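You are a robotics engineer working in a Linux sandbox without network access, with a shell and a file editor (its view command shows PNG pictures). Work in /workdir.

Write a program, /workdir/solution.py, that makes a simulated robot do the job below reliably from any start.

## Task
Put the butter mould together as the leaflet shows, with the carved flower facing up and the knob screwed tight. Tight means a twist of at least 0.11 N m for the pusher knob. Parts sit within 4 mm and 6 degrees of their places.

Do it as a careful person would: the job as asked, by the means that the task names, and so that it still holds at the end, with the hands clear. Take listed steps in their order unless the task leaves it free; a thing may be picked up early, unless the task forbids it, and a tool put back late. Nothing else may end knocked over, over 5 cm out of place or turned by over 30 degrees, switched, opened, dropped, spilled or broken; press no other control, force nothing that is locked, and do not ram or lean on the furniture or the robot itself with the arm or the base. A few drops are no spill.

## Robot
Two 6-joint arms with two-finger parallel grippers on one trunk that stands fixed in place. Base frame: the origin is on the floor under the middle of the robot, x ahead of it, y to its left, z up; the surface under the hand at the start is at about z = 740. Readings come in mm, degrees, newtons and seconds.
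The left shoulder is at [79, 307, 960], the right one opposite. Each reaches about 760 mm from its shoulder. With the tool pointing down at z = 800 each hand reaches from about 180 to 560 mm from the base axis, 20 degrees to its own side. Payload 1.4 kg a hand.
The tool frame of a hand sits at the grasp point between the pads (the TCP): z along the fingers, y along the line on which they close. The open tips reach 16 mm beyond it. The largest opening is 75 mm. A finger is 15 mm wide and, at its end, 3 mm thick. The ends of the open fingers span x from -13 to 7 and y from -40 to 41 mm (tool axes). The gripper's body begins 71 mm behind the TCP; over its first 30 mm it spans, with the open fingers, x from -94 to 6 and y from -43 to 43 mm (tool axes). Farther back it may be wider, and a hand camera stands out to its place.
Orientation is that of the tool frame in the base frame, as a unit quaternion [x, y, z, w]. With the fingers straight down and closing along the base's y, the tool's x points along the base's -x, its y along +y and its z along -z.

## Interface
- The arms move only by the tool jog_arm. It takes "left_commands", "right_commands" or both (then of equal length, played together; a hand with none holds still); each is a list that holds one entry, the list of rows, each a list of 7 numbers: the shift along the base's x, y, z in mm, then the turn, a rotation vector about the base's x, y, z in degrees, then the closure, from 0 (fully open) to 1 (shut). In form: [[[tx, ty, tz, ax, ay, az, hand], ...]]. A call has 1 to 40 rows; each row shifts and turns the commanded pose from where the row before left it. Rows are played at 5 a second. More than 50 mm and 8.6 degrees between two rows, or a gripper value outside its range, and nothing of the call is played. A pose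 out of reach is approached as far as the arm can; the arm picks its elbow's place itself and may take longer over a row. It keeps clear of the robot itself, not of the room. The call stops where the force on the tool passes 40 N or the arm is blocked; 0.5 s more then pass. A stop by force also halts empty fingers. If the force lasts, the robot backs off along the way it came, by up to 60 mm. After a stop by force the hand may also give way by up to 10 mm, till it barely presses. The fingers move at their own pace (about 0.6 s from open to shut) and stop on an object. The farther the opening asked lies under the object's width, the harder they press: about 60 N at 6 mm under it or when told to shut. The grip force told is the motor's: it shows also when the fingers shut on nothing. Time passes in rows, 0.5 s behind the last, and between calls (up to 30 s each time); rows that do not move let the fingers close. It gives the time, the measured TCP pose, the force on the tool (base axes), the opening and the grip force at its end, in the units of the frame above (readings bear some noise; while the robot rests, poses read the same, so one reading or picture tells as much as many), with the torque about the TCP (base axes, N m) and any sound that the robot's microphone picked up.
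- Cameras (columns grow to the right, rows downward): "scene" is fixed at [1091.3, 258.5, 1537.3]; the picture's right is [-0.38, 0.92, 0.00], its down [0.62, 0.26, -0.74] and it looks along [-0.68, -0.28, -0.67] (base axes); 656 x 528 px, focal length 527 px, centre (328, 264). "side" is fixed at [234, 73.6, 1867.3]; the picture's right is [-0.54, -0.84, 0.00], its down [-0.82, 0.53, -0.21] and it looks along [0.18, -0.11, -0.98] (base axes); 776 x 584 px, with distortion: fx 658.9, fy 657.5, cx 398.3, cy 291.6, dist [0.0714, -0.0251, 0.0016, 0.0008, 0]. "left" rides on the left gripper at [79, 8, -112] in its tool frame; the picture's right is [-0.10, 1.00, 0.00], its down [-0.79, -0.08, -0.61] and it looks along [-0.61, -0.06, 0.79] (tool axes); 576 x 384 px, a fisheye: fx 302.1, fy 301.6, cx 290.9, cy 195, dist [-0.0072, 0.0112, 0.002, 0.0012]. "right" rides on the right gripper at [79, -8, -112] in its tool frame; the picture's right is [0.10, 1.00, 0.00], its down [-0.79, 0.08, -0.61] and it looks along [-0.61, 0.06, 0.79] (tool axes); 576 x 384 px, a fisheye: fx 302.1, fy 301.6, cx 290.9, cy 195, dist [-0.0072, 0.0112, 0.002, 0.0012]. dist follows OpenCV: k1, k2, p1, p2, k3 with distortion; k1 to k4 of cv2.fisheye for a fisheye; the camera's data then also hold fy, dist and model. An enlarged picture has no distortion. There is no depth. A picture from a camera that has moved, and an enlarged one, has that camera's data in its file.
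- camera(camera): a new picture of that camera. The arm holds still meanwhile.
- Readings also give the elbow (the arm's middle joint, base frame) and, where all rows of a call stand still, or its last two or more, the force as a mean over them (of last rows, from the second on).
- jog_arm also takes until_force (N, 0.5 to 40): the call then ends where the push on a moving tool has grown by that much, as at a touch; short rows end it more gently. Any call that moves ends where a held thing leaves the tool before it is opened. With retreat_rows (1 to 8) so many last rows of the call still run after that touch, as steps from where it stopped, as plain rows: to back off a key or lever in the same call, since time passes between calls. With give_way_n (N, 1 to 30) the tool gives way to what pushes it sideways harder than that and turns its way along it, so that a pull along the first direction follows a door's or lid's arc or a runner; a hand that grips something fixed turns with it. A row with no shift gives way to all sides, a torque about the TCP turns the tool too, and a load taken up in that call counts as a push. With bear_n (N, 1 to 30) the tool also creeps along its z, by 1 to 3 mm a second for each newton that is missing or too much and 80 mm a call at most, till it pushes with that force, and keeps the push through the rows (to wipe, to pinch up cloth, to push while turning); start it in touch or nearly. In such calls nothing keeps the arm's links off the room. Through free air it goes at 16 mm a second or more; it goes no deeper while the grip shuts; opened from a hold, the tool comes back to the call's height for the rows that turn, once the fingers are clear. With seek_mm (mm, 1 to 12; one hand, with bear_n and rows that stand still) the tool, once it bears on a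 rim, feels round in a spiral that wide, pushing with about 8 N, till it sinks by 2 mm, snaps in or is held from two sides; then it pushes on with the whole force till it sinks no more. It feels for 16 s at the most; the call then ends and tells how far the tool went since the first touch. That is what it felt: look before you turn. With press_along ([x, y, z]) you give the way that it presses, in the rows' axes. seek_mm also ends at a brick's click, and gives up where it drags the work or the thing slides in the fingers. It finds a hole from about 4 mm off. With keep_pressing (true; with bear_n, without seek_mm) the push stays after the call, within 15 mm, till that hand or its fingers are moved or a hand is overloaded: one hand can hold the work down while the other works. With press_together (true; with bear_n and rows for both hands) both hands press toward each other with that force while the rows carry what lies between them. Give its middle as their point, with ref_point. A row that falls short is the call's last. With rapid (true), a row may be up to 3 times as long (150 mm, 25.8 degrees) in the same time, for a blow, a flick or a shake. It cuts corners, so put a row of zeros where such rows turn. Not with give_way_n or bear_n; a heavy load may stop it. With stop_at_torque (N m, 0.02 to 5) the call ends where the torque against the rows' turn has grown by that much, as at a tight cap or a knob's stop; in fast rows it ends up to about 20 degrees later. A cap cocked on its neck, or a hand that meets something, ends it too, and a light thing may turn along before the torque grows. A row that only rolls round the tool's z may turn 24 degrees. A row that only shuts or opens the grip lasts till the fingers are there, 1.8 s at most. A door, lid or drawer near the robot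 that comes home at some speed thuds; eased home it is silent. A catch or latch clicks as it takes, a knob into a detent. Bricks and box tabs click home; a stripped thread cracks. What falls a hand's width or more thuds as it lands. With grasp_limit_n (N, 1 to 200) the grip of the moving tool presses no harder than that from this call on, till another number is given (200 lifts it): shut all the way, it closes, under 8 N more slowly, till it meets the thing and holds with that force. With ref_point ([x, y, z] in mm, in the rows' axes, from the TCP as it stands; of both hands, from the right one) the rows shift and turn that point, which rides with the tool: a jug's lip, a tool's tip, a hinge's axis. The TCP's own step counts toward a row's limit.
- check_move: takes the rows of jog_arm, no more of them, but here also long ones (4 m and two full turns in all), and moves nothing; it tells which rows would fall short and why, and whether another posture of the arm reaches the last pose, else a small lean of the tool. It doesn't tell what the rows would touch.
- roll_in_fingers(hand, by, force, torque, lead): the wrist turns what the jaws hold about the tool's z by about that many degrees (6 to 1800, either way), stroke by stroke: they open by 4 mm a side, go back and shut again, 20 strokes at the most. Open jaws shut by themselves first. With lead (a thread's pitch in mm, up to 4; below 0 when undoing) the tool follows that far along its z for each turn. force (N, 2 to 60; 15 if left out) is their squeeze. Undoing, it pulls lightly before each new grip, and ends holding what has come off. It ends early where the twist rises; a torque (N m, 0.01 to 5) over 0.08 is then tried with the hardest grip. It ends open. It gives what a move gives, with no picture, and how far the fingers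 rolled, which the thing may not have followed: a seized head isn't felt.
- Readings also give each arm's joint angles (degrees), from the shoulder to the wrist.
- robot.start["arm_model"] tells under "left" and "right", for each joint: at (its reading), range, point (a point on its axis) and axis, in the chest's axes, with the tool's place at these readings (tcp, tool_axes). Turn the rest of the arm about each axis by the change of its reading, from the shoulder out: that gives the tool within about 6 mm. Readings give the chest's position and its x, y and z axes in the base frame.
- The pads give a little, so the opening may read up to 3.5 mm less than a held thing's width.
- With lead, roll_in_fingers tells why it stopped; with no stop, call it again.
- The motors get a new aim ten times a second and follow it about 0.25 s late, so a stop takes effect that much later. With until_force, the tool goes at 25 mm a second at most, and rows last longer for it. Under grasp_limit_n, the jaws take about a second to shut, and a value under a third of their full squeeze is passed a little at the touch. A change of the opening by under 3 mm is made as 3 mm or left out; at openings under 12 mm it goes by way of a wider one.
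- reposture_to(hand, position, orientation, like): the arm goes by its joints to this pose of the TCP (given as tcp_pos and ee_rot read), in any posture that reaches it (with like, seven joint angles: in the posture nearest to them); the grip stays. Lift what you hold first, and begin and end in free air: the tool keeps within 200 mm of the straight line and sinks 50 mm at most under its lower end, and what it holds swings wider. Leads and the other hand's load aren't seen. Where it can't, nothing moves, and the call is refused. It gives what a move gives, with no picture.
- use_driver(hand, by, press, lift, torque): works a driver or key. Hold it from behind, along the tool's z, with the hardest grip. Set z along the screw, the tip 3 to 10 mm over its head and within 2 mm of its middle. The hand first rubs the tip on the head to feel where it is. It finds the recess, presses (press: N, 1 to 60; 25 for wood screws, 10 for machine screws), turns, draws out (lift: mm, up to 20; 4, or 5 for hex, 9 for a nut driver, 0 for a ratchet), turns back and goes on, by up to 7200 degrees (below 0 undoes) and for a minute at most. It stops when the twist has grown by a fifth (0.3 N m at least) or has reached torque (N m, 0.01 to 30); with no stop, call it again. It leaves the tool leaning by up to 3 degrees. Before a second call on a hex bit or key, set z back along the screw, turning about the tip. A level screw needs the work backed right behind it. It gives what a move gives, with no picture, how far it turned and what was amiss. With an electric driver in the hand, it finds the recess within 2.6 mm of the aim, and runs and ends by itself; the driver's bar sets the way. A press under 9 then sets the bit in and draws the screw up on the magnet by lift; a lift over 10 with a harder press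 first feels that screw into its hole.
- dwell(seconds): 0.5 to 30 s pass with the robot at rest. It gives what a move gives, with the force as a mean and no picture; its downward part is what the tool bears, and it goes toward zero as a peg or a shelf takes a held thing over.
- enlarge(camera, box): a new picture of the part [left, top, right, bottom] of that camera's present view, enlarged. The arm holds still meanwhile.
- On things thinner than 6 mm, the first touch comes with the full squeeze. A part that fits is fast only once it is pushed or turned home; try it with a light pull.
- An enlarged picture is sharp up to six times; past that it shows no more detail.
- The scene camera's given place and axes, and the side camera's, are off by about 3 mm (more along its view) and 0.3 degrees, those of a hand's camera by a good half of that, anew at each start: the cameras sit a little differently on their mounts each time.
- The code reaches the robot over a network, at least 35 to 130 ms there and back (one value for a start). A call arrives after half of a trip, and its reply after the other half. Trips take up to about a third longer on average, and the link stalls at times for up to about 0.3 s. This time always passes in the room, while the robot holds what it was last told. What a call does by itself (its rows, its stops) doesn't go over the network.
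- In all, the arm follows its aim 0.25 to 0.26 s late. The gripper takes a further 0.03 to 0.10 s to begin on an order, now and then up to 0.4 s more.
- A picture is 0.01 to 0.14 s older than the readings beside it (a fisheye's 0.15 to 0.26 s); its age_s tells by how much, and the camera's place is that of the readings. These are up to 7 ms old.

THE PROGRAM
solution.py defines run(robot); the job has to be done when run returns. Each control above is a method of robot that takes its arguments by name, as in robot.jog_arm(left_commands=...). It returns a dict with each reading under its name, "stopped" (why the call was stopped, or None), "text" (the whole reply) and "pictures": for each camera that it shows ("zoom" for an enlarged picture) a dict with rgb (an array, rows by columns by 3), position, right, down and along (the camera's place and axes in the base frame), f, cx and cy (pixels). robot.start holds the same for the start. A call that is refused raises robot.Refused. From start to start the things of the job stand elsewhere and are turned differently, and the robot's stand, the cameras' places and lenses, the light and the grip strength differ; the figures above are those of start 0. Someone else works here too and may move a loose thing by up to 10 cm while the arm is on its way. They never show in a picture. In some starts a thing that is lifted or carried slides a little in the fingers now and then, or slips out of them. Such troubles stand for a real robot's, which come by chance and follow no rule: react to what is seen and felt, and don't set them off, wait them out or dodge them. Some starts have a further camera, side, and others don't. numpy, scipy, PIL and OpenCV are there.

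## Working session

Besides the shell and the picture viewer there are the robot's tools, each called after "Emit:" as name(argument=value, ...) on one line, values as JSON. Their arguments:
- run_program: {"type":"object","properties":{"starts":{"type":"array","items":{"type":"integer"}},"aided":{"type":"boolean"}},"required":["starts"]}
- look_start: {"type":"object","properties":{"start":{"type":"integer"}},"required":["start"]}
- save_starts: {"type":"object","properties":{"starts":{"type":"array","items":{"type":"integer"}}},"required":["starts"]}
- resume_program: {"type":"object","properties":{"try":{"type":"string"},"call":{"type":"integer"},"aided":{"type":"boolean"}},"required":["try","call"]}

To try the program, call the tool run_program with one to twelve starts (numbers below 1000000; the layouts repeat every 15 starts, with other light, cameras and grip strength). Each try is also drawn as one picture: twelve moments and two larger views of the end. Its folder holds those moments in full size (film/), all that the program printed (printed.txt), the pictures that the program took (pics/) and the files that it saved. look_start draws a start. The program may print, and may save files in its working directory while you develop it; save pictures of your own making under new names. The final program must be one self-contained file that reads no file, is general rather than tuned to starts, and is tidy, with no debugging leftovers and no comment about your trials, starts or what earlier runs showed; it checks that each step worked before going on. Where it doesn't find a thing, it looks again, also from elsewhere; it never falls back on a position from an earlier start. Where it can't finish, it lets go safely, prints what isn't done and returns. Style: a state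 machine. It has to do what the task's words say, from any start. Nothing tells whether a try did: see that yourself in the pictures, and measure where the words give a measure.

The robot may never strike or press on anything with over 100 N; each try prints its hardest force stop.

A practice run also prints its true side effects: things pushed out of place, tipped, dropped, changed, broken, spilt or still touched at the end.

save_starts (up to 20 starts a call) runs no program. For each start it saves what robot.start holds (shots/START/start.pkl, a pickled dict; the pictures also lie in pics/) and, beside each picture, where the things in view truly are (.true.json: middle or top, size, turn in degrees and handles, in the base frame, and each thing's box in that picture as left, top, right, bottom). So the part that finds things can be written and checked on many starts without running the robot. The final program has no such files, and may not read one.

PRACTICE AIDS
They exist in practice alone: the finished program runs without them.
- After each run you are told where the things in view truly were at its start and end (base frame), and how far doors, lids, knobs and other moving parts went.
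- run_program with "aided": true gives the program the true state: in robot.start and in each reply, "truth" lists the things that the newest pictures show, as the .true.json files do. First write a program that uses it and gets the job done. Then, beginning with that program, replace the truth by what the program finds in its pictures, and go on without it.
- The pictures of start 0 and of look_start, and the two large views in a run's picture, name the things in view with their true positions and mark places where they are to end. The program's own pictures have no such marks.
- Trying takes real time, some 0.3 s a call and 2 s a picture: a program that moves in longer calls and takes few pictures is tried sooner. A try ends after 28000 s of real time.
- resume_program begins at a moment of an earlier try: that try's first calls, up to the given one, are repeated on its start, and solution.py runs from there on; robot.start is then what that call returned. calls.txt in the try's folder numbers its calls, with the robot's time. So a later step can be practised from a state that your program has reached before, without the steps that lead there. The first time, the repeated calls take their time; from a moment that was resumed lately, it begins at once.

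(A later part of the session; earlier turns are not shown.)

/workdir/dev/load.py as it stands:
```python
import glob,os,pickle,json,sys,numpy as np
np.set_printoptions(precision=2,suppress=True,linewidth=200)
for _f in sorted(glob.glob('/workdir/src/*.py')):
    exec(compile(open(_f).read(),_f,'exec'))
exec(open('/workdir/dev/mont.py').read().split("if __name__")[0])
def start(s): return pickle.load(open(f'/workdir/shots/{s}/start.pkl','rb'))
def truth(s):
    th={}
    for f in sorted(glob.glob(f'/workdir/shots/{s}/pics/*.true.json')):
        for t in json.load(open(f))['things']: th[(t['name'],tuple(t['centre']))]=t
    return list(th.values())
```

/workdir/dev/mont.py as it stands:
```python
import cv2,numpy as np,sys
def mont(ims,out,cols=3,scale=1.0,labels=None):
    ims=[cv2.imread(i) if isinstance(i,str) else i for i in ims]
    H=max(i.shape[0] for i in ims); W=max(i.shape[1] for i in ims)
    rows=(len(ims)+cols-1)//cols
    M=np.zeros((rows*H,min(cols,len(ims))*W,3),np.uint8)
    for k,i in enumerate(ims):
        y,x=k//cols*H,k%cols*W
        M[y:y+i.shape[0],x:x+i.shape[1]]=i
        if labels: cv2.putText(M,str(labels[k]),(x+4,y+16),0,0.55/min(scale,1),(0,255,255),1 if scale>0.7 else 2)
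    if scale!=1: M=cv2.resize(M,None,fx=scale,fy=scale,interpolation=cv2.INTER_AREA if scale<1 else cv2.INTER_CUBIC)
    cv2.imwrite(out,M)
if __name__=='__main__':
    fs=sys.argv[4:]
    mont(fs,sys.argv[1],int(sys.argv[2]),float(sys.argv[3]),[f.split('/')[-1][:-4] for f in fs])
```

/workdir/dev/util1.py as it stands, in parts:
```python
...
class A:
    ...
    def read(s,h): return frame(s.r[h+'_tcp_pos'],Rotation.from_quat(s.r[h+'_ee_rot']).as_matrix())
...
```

Emit:
run_program(starts=[1], aided=true)

```text
start 1: the program ran to its end; ended at 145 s after 118 calls; force stops 0; side effects: none; picture: runs/005_start1/film.png
truly, at the start (base frame, mm): butter mould base middle [358.0, -139.0, 790.0], turned 1.0 degrees; carved flower plate middle [468.0, 138.0, 758.0], turned -14.0 degrees; grooved side board middle [488.0, 303.0, 779.0], turned 175.0 degrees; end board middle [430.0, -271.0, 779.0], turned -95.0 degrees; tie bar middle [610.0, -59.0, 747.0], turned 43.0 degrees; grooved side board middle [564.0, 145.0, 779.0], turned -85.0 degrees; end board middle [424.0, -340.0, 779.0], turned -95.0 degrees; tie bar middle [638.0, -344.0, 756.0], turned -10.0 degrees; butter pusher middle [426.0, -482.0, 785.0], turned -58.0 degrees; pusher knob middle [550.0, -329.0, 767.0], turned 163.0 degrees; mould fittings board middle [511.0, -378.0, 750.0], turned -95.0 degrees; mould parts board middle [520.0, 217.0, 744.0], turned -92.0 degrees; yellow t-shirt middle [571.0, 518.0, 772.0], its own corners (two of the hem, then the upper outer ends) [[575.0, 439.0, 741.0], [567.0, 511.0, 741.0], [669.0, 567.0, 741.0], [494.0, 463.0, 741.0]], the middle of its top edge [593.0, 602.0, 745.0], 21% lying open
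truly, at the end (base frame, mm): butter mould base middle [422.0, -126.0, 790.0], turned 1.0 degrees; carved flower plate middle [468.0, 138.0, 758.0], turned -14.0 degrees; grooved side board middle [488.0, 303.0, 779.0], turned 175.0 degrees; end board middle [430.0, -271.0, 779.0], turned -95.0 degrees; tie bar middle [610.0, -59.0, 747.0], turned 43.0 degrees; grooved side board middle [564.0, 145.0, 779.0], turned -85.0 degrees; end board middle [424.0, -340.0, 779.0], turned -95.0 degrees; tie bar middle [638.0, -344.0, 756.0], turned -10.0 degrees; butter pusher middle [426.0, -482.0, 785.0], turned -58.0 degrees; pusher knob middle [550.0, -329.0, 767.0], turned 163.0 degrees; yellow t-shirt middle [571.0, 518.0, 772.0], its own corners (two of the hem, then the upper outer ends) [[575.0, 439.0, 741.0], [567.0, 511.0, 741.0], [669.0, 567.0, 741.0], [494.0, 463.0, 741.0]], the middle of its top edge [593.0, 602.0, 745.0], 21% lying open; mould parts board middle [520.0, 217.0, 744.0], turned -92.0 degrees; mould fittings board middle [511.0, -378.0, 750.0], turned -95.0 degrees
truly, parts that move: citrus press lever turns from 80 (shut) to 0 (open) degrees: 80 at the start, 80 to 80 on the way, 80 at the end
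err [ 2.4 -0.5 -0.2 -0.1 -0.3 -0.3] F [-3.7, -1.9, -1.5] None 75.0
go right [ 405.  -168.2  935.2] err [ 1.3 -0.3 -0.5  0.1  0.1 -0.4] F [-1.8, -1.0, 0.5] None 75.0
go right [ 358.5 -201.9  940.5] err [ 0.6 -0.1 -2.2  0.   0.5  0.4] F [3.4, 1.8, 1.1] None 75.0
go right [ 370.8 -193.3  908.2] err [ 3.3 -0.8 -0.6 -0.1 -0.3  0.1] F [-4.1, -1.2, -1.0] None 75.0
go right [333.9 -59.4 932.9] err [ 2.2  1.  -1.1  0.5  0.   0.5] F [-0.8, -0.4, -0.1] None 75.0
go right [377.3 -57.2 945. ] err [ 2.8 -0.7  0.6 -0.  -0.3 -0.5] F [-4.6, -2.9, -1.6] None 75.0
go right [ 468.8 -146.2  968.2] err [ 4.5 -0.1  2.4  0.2 -0.1 -0.3] F [-7.0, -1.9, -3.2] None 75.0
out of view cal
go right [324.8 -53.9 980.1] err [ 0.4 -2.1 -1.8 -0.1  0.3 -0.6] F [4.0, 2.4, 1.7] None 75.0
out of view cal
go right [442.3 -62.8 924. ] err [ 3.1 -1.1 -0.5 -0.2 -0.6  0.2] F [-7.0, -4.2, -2.0] None 75.0
out of view cal
go right [ 360.  -151.5  986.9] err [ 3.8  1.  -1.9 -0.1  0.1 -0.4] F [5.0, 1.7, 1.6] None 75.0
go right [ 457.9 -188.3  911.2] err [ 1.7 -0.5  1.3 -0.1  0.3  0.2] F [-1.1, -0.3, 2.5] None 75.0
out of view cal
go right [ 443.7 -128.1  926. ] err [ 0.5 -1.2 -2.2 -0.3  0.7 -0.6] F [1.5, 0.7, -0.5] None 75.0
out of view cal
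go right [ 470.6 -162.5  949.7] err [ 1.8  0.3 -3.  -0.1  0.4 -0.7] F [0.3, 0.3, -2.7] None 75.0
out of view cal
go right [371.2 -65.2 903.9] err [ 2.2  0.4 -1.7 -0.1 -0.4 -0.2] F [-0.3, -0.4, -0.1] None 75.0
out of view cal
go right [ 299.8 -163.3  907.1] err [ 1.4  0.3 -1.5 -0.1  0.5  0.2] F [3.5, 1.9, 0.0] None 75.0
go right [386.  -53.2 969.8] err [ 2.  -0.1 -1.6  0.1  0.   0.3] F [3.0, 1.8, 0.8] None 75.0
go right [ 456.6 -137.1  931. ] err [-0.9 -0.8 -1.4 -0.3  0.1 -0.4] F [4.3, 2.7, 1.0] None 75.0
go right [ 452.9 -184.5  912.7] err [ 0.6 -0.1 -0.2  0.   0.3  0.3] F [1.2, -0.3, -0.9] None 75.0
go right [ 402.  -120.6  986.6] err [ 2.1 -0.6 -1.3  0.1 -0.2  0.4] F [2.8, -1.0, -1.6] None 75.0
go right [ 329.9 -159.1  905.7] err [ 0.9 -0.4 -0.9 -0.2  0.3 -0.6] F [3.8, 2.1, 0.4] None 75.0
go right [ 455.2 -144.   982.1] err [ 1.2  1.2  0.5 -0.2  0.  -0.4] F [-6.8, -2.0, -2.4] None 75.0
go right [ 311.2 -216.3  978.2] err [ 2.1  0.  -1.4  0.1  0.3  0.4] F [3.1, 1.3, 0.8] None 75.0
go right [ 419.3 -171.8  964. ] err [ 1.4 -0.9  0.1 -0.1  0.1  0.4] F [-7.0, -0.9, -2.6] None 75.0
go right [ 314.7 -124.8  917.8] err [ 1.5  1.  -0.4 -0.2  0.2 -0.3] F [-1.3, 0.3, -1.6] None 75.0
go right [330.9 -55.7 972.1] err [ 0.6 -0.9 -0.9 -0.   0.7  0.5] F [-0.3, 0.2, -1.2] None 75.0
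```

```bash
cd /workdir; cat > tmp/k.py <<'EOF'
exec(open('dev/load.py').read())
log=pickle.load(open('runs/005_start1/log.pkl','rb'))
Z=[e for e in log if e[0]=='zoom']
print([(i,e[1],e[2][:8],round(e[3]['f'])) for i,e in enumerate(Z)])
def m(ids,out,cols,scale): mont([Z[i][3]['rgb'][...,::-1] for i in ids],out,cols,scale,[f'{i} {Z[i][2]}' for i in ids])
k=[i for i,e in enumerate(Z) if e[2] in('grip','shut')]
m(k,'tmp/a.png',3,1)
k=[i for i,e in enumerate(Z) if e[1] in('right',) and e[2] not in('cal','shut','')]
m(k,'tmp/b.png',3,1)
EOF
python3 tmp/k.py
```

```text
[(0, 'scene', 'butter m', 2307), (1, 'side', 'butter m', 2799), (2, 'scene', 'carved f', 3748), (3, 'side', 'carved f', 4695), (4, 'scene', 'grooved ', 2110), (5, 'side', 'grooved ', 2738), (6, 'scene', 'end boar', 6458), (7, 'side', 'end boar', 7226), (8, 'scene', 'tie bar', 4419), (9, 'side', 'tie bar', 4786), (10, 'scene', 'grooved ', 2332), (11, 'side', 'grooved ', 2753), (12, 'scene', 'end boar', 6559), (13, 'side', 'end boar', 7261), (14, 'scene', 'tie bar', 4939), (15, 'side', 'tie bar', 4917), (16, 'scene', 'butter p', 4664), (17, 'side', 'butter p', 4921), (18, 'scene', 'pusher k', 9329), (19, 'side', 'pusher k', 9778), (20, 'scene', 'grip', 1786), (21, 'scene', 'grip', 1786), (22, 'scene', 'grip', 1786), (23, 'scene', 'grip', 1786), (24, 'right', 'shut', 397), (25, 'right', 'base', 475), (26, 'right', 'post', 1948), (27, 'right', 'peg', 2096), (28, 'right', 'base', 504), (29, 'right', 'end', 814), (30, 'right', 'end', 814), (31, 'right', 'pusher', 766), (32, 'right', 'stud', 1724), (33, 'right', 'pusher', 864), (34, 'right', 'knob', 1480), (35, 'right', 'knob', 978), (36, 'right', 'tie', 712), (37, 'left', 'side', 731), (38, 'left', 'side', 440), (39, 'left', 'hole', 1099), (40, 'left', 'side', 440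), (41, 'left', 'side', 440), (42, 'left', 'plate', 772), (43, 'left', 'plate', 917), (44, 'right', 'cal', 352), (45, 'right', 'cal', 388), (46, 'right', 'cal', 505), (47, 'right', 'cal', 524), (48, 'right', 'cal', 449), (49, 'right', 'cal', 497), (50, 'right', 'cal', 317), (51, 'right', 'cal', 526), (52, 'right', 'cal', 458), (53, 'right', 'cal', 444), (54, 'right', 'cal', 498), (55, 'right', 'cal', 348), (56, 'right', 'cal', 459), (57, 'right', 'cal', 450), (58, 'right', 'cal', 363), (59, 'right', 'cal', 591), (60, 'right', 'cal', 396), (61, 'right', 'cal', 353), (62, 'right', 'cal', 382)]
```

View /workdir/tmp/a.png

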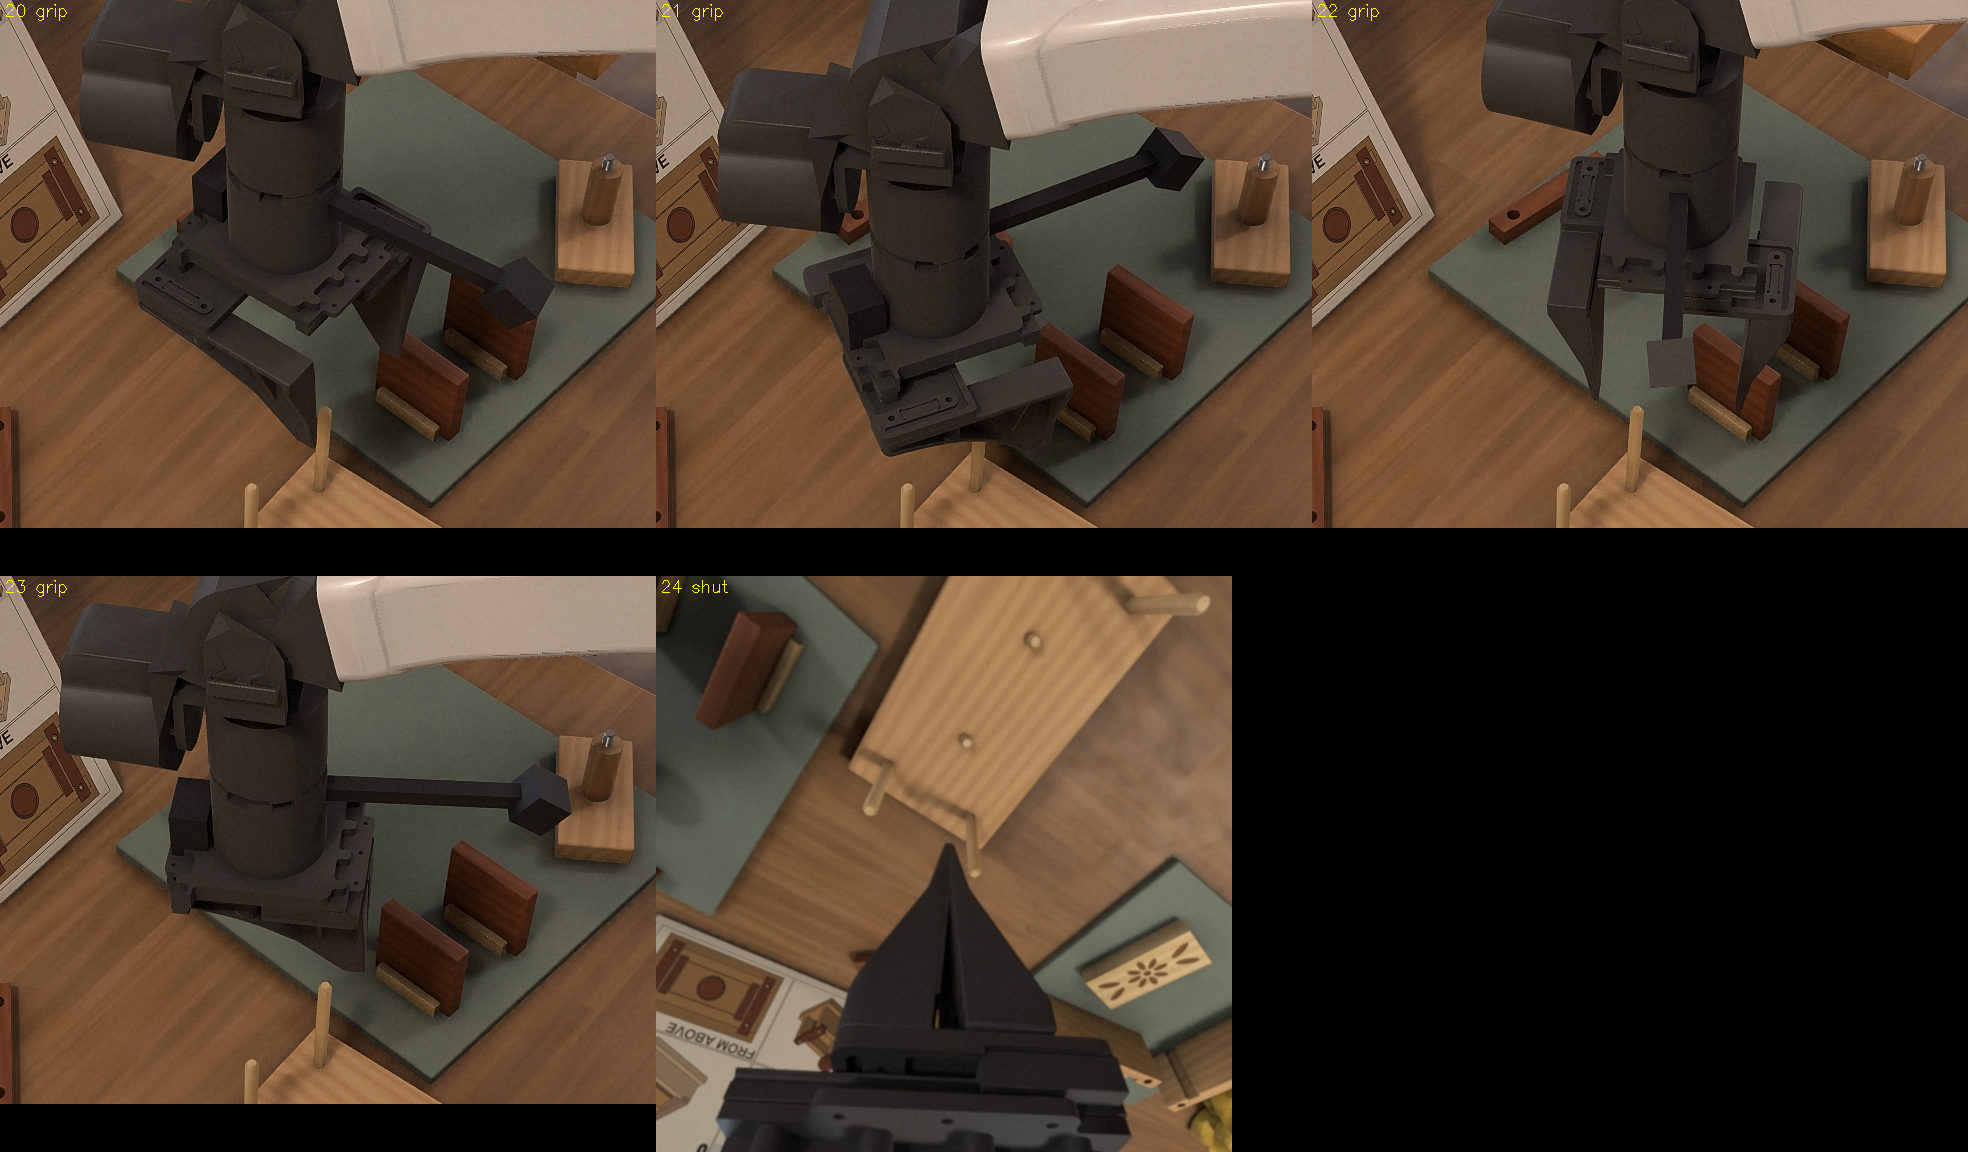

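View /workdir/tmp/b.png

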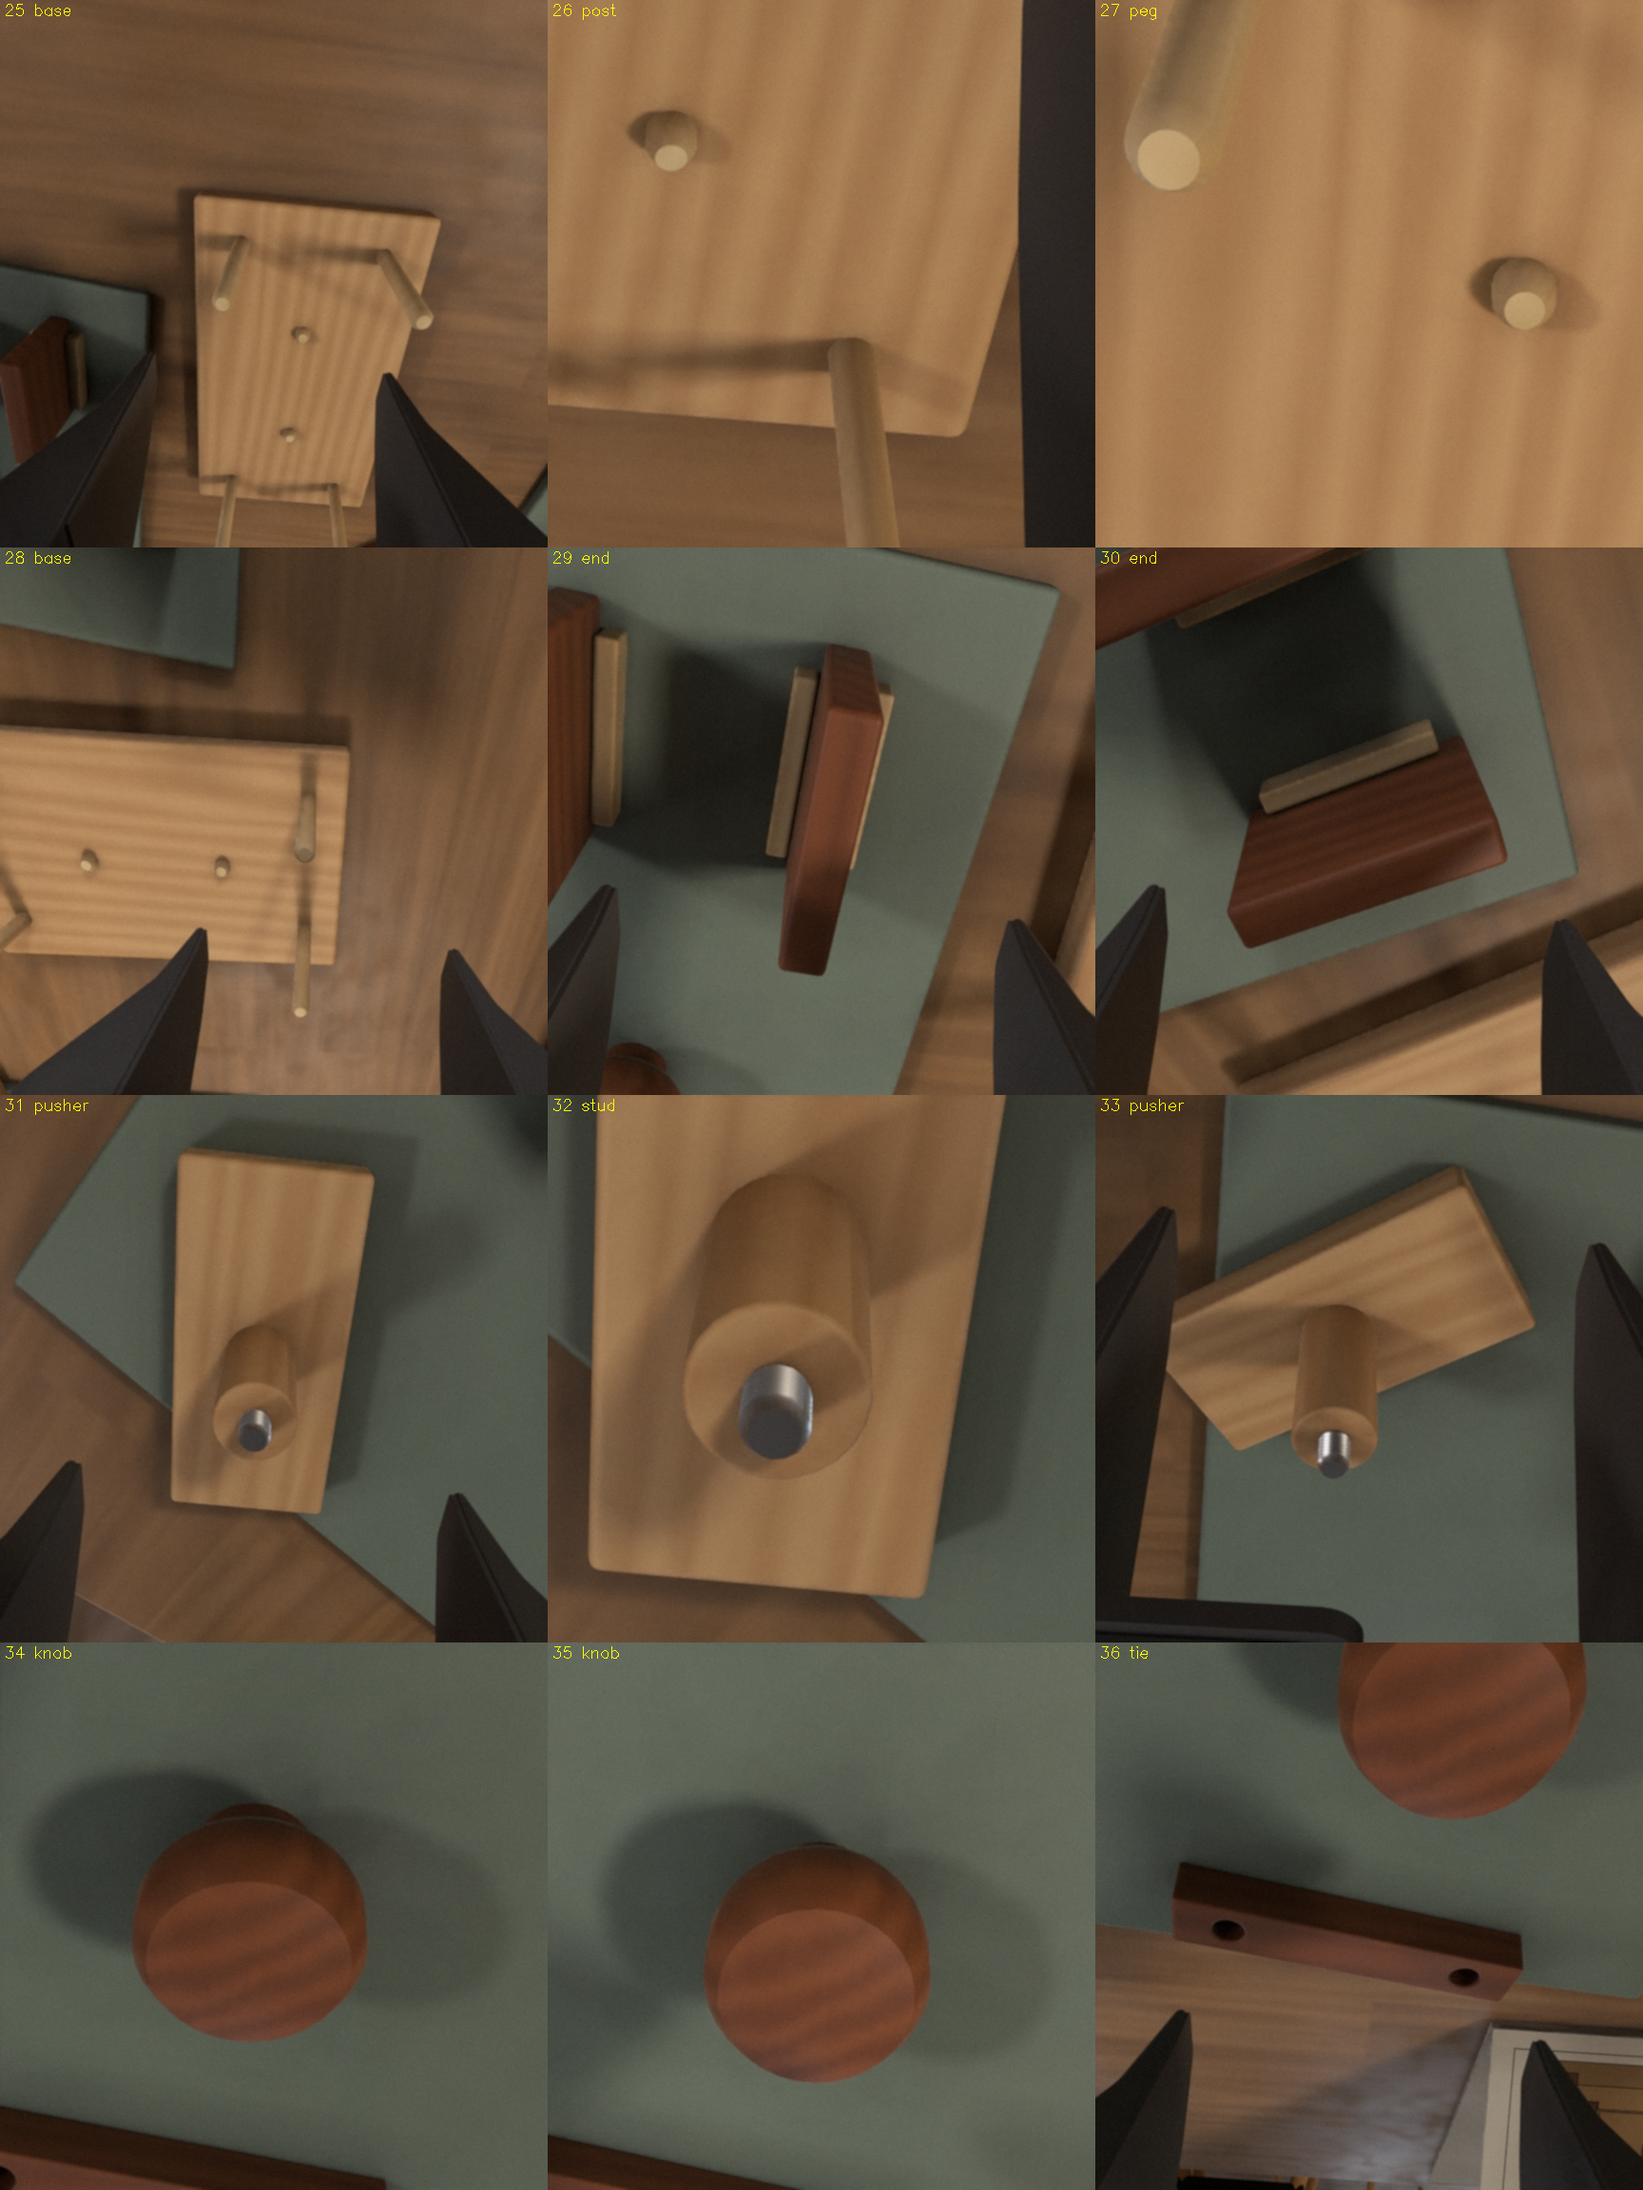

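```bash
cd /workdir; cat > tmp/k.py <<'EOF'
exec(open('dev/load.py').read())
log=pickle.load(open('runs/005_start1/log.pkl','rb'))
Z=[e for e in log if e[0]=='zoom']
def m(ids,out,cols,scale): mont([Z[i][3]['rgb'][...,::-1] for i in ids],out,cols,scale,[f'{i} {Z[i][2]}' for i in ids])
m([18,16,9,39,40,42],'tmp/a.png',3,0.85)
EOF
python3 tmp/k.py
```

```text
(no output)
```

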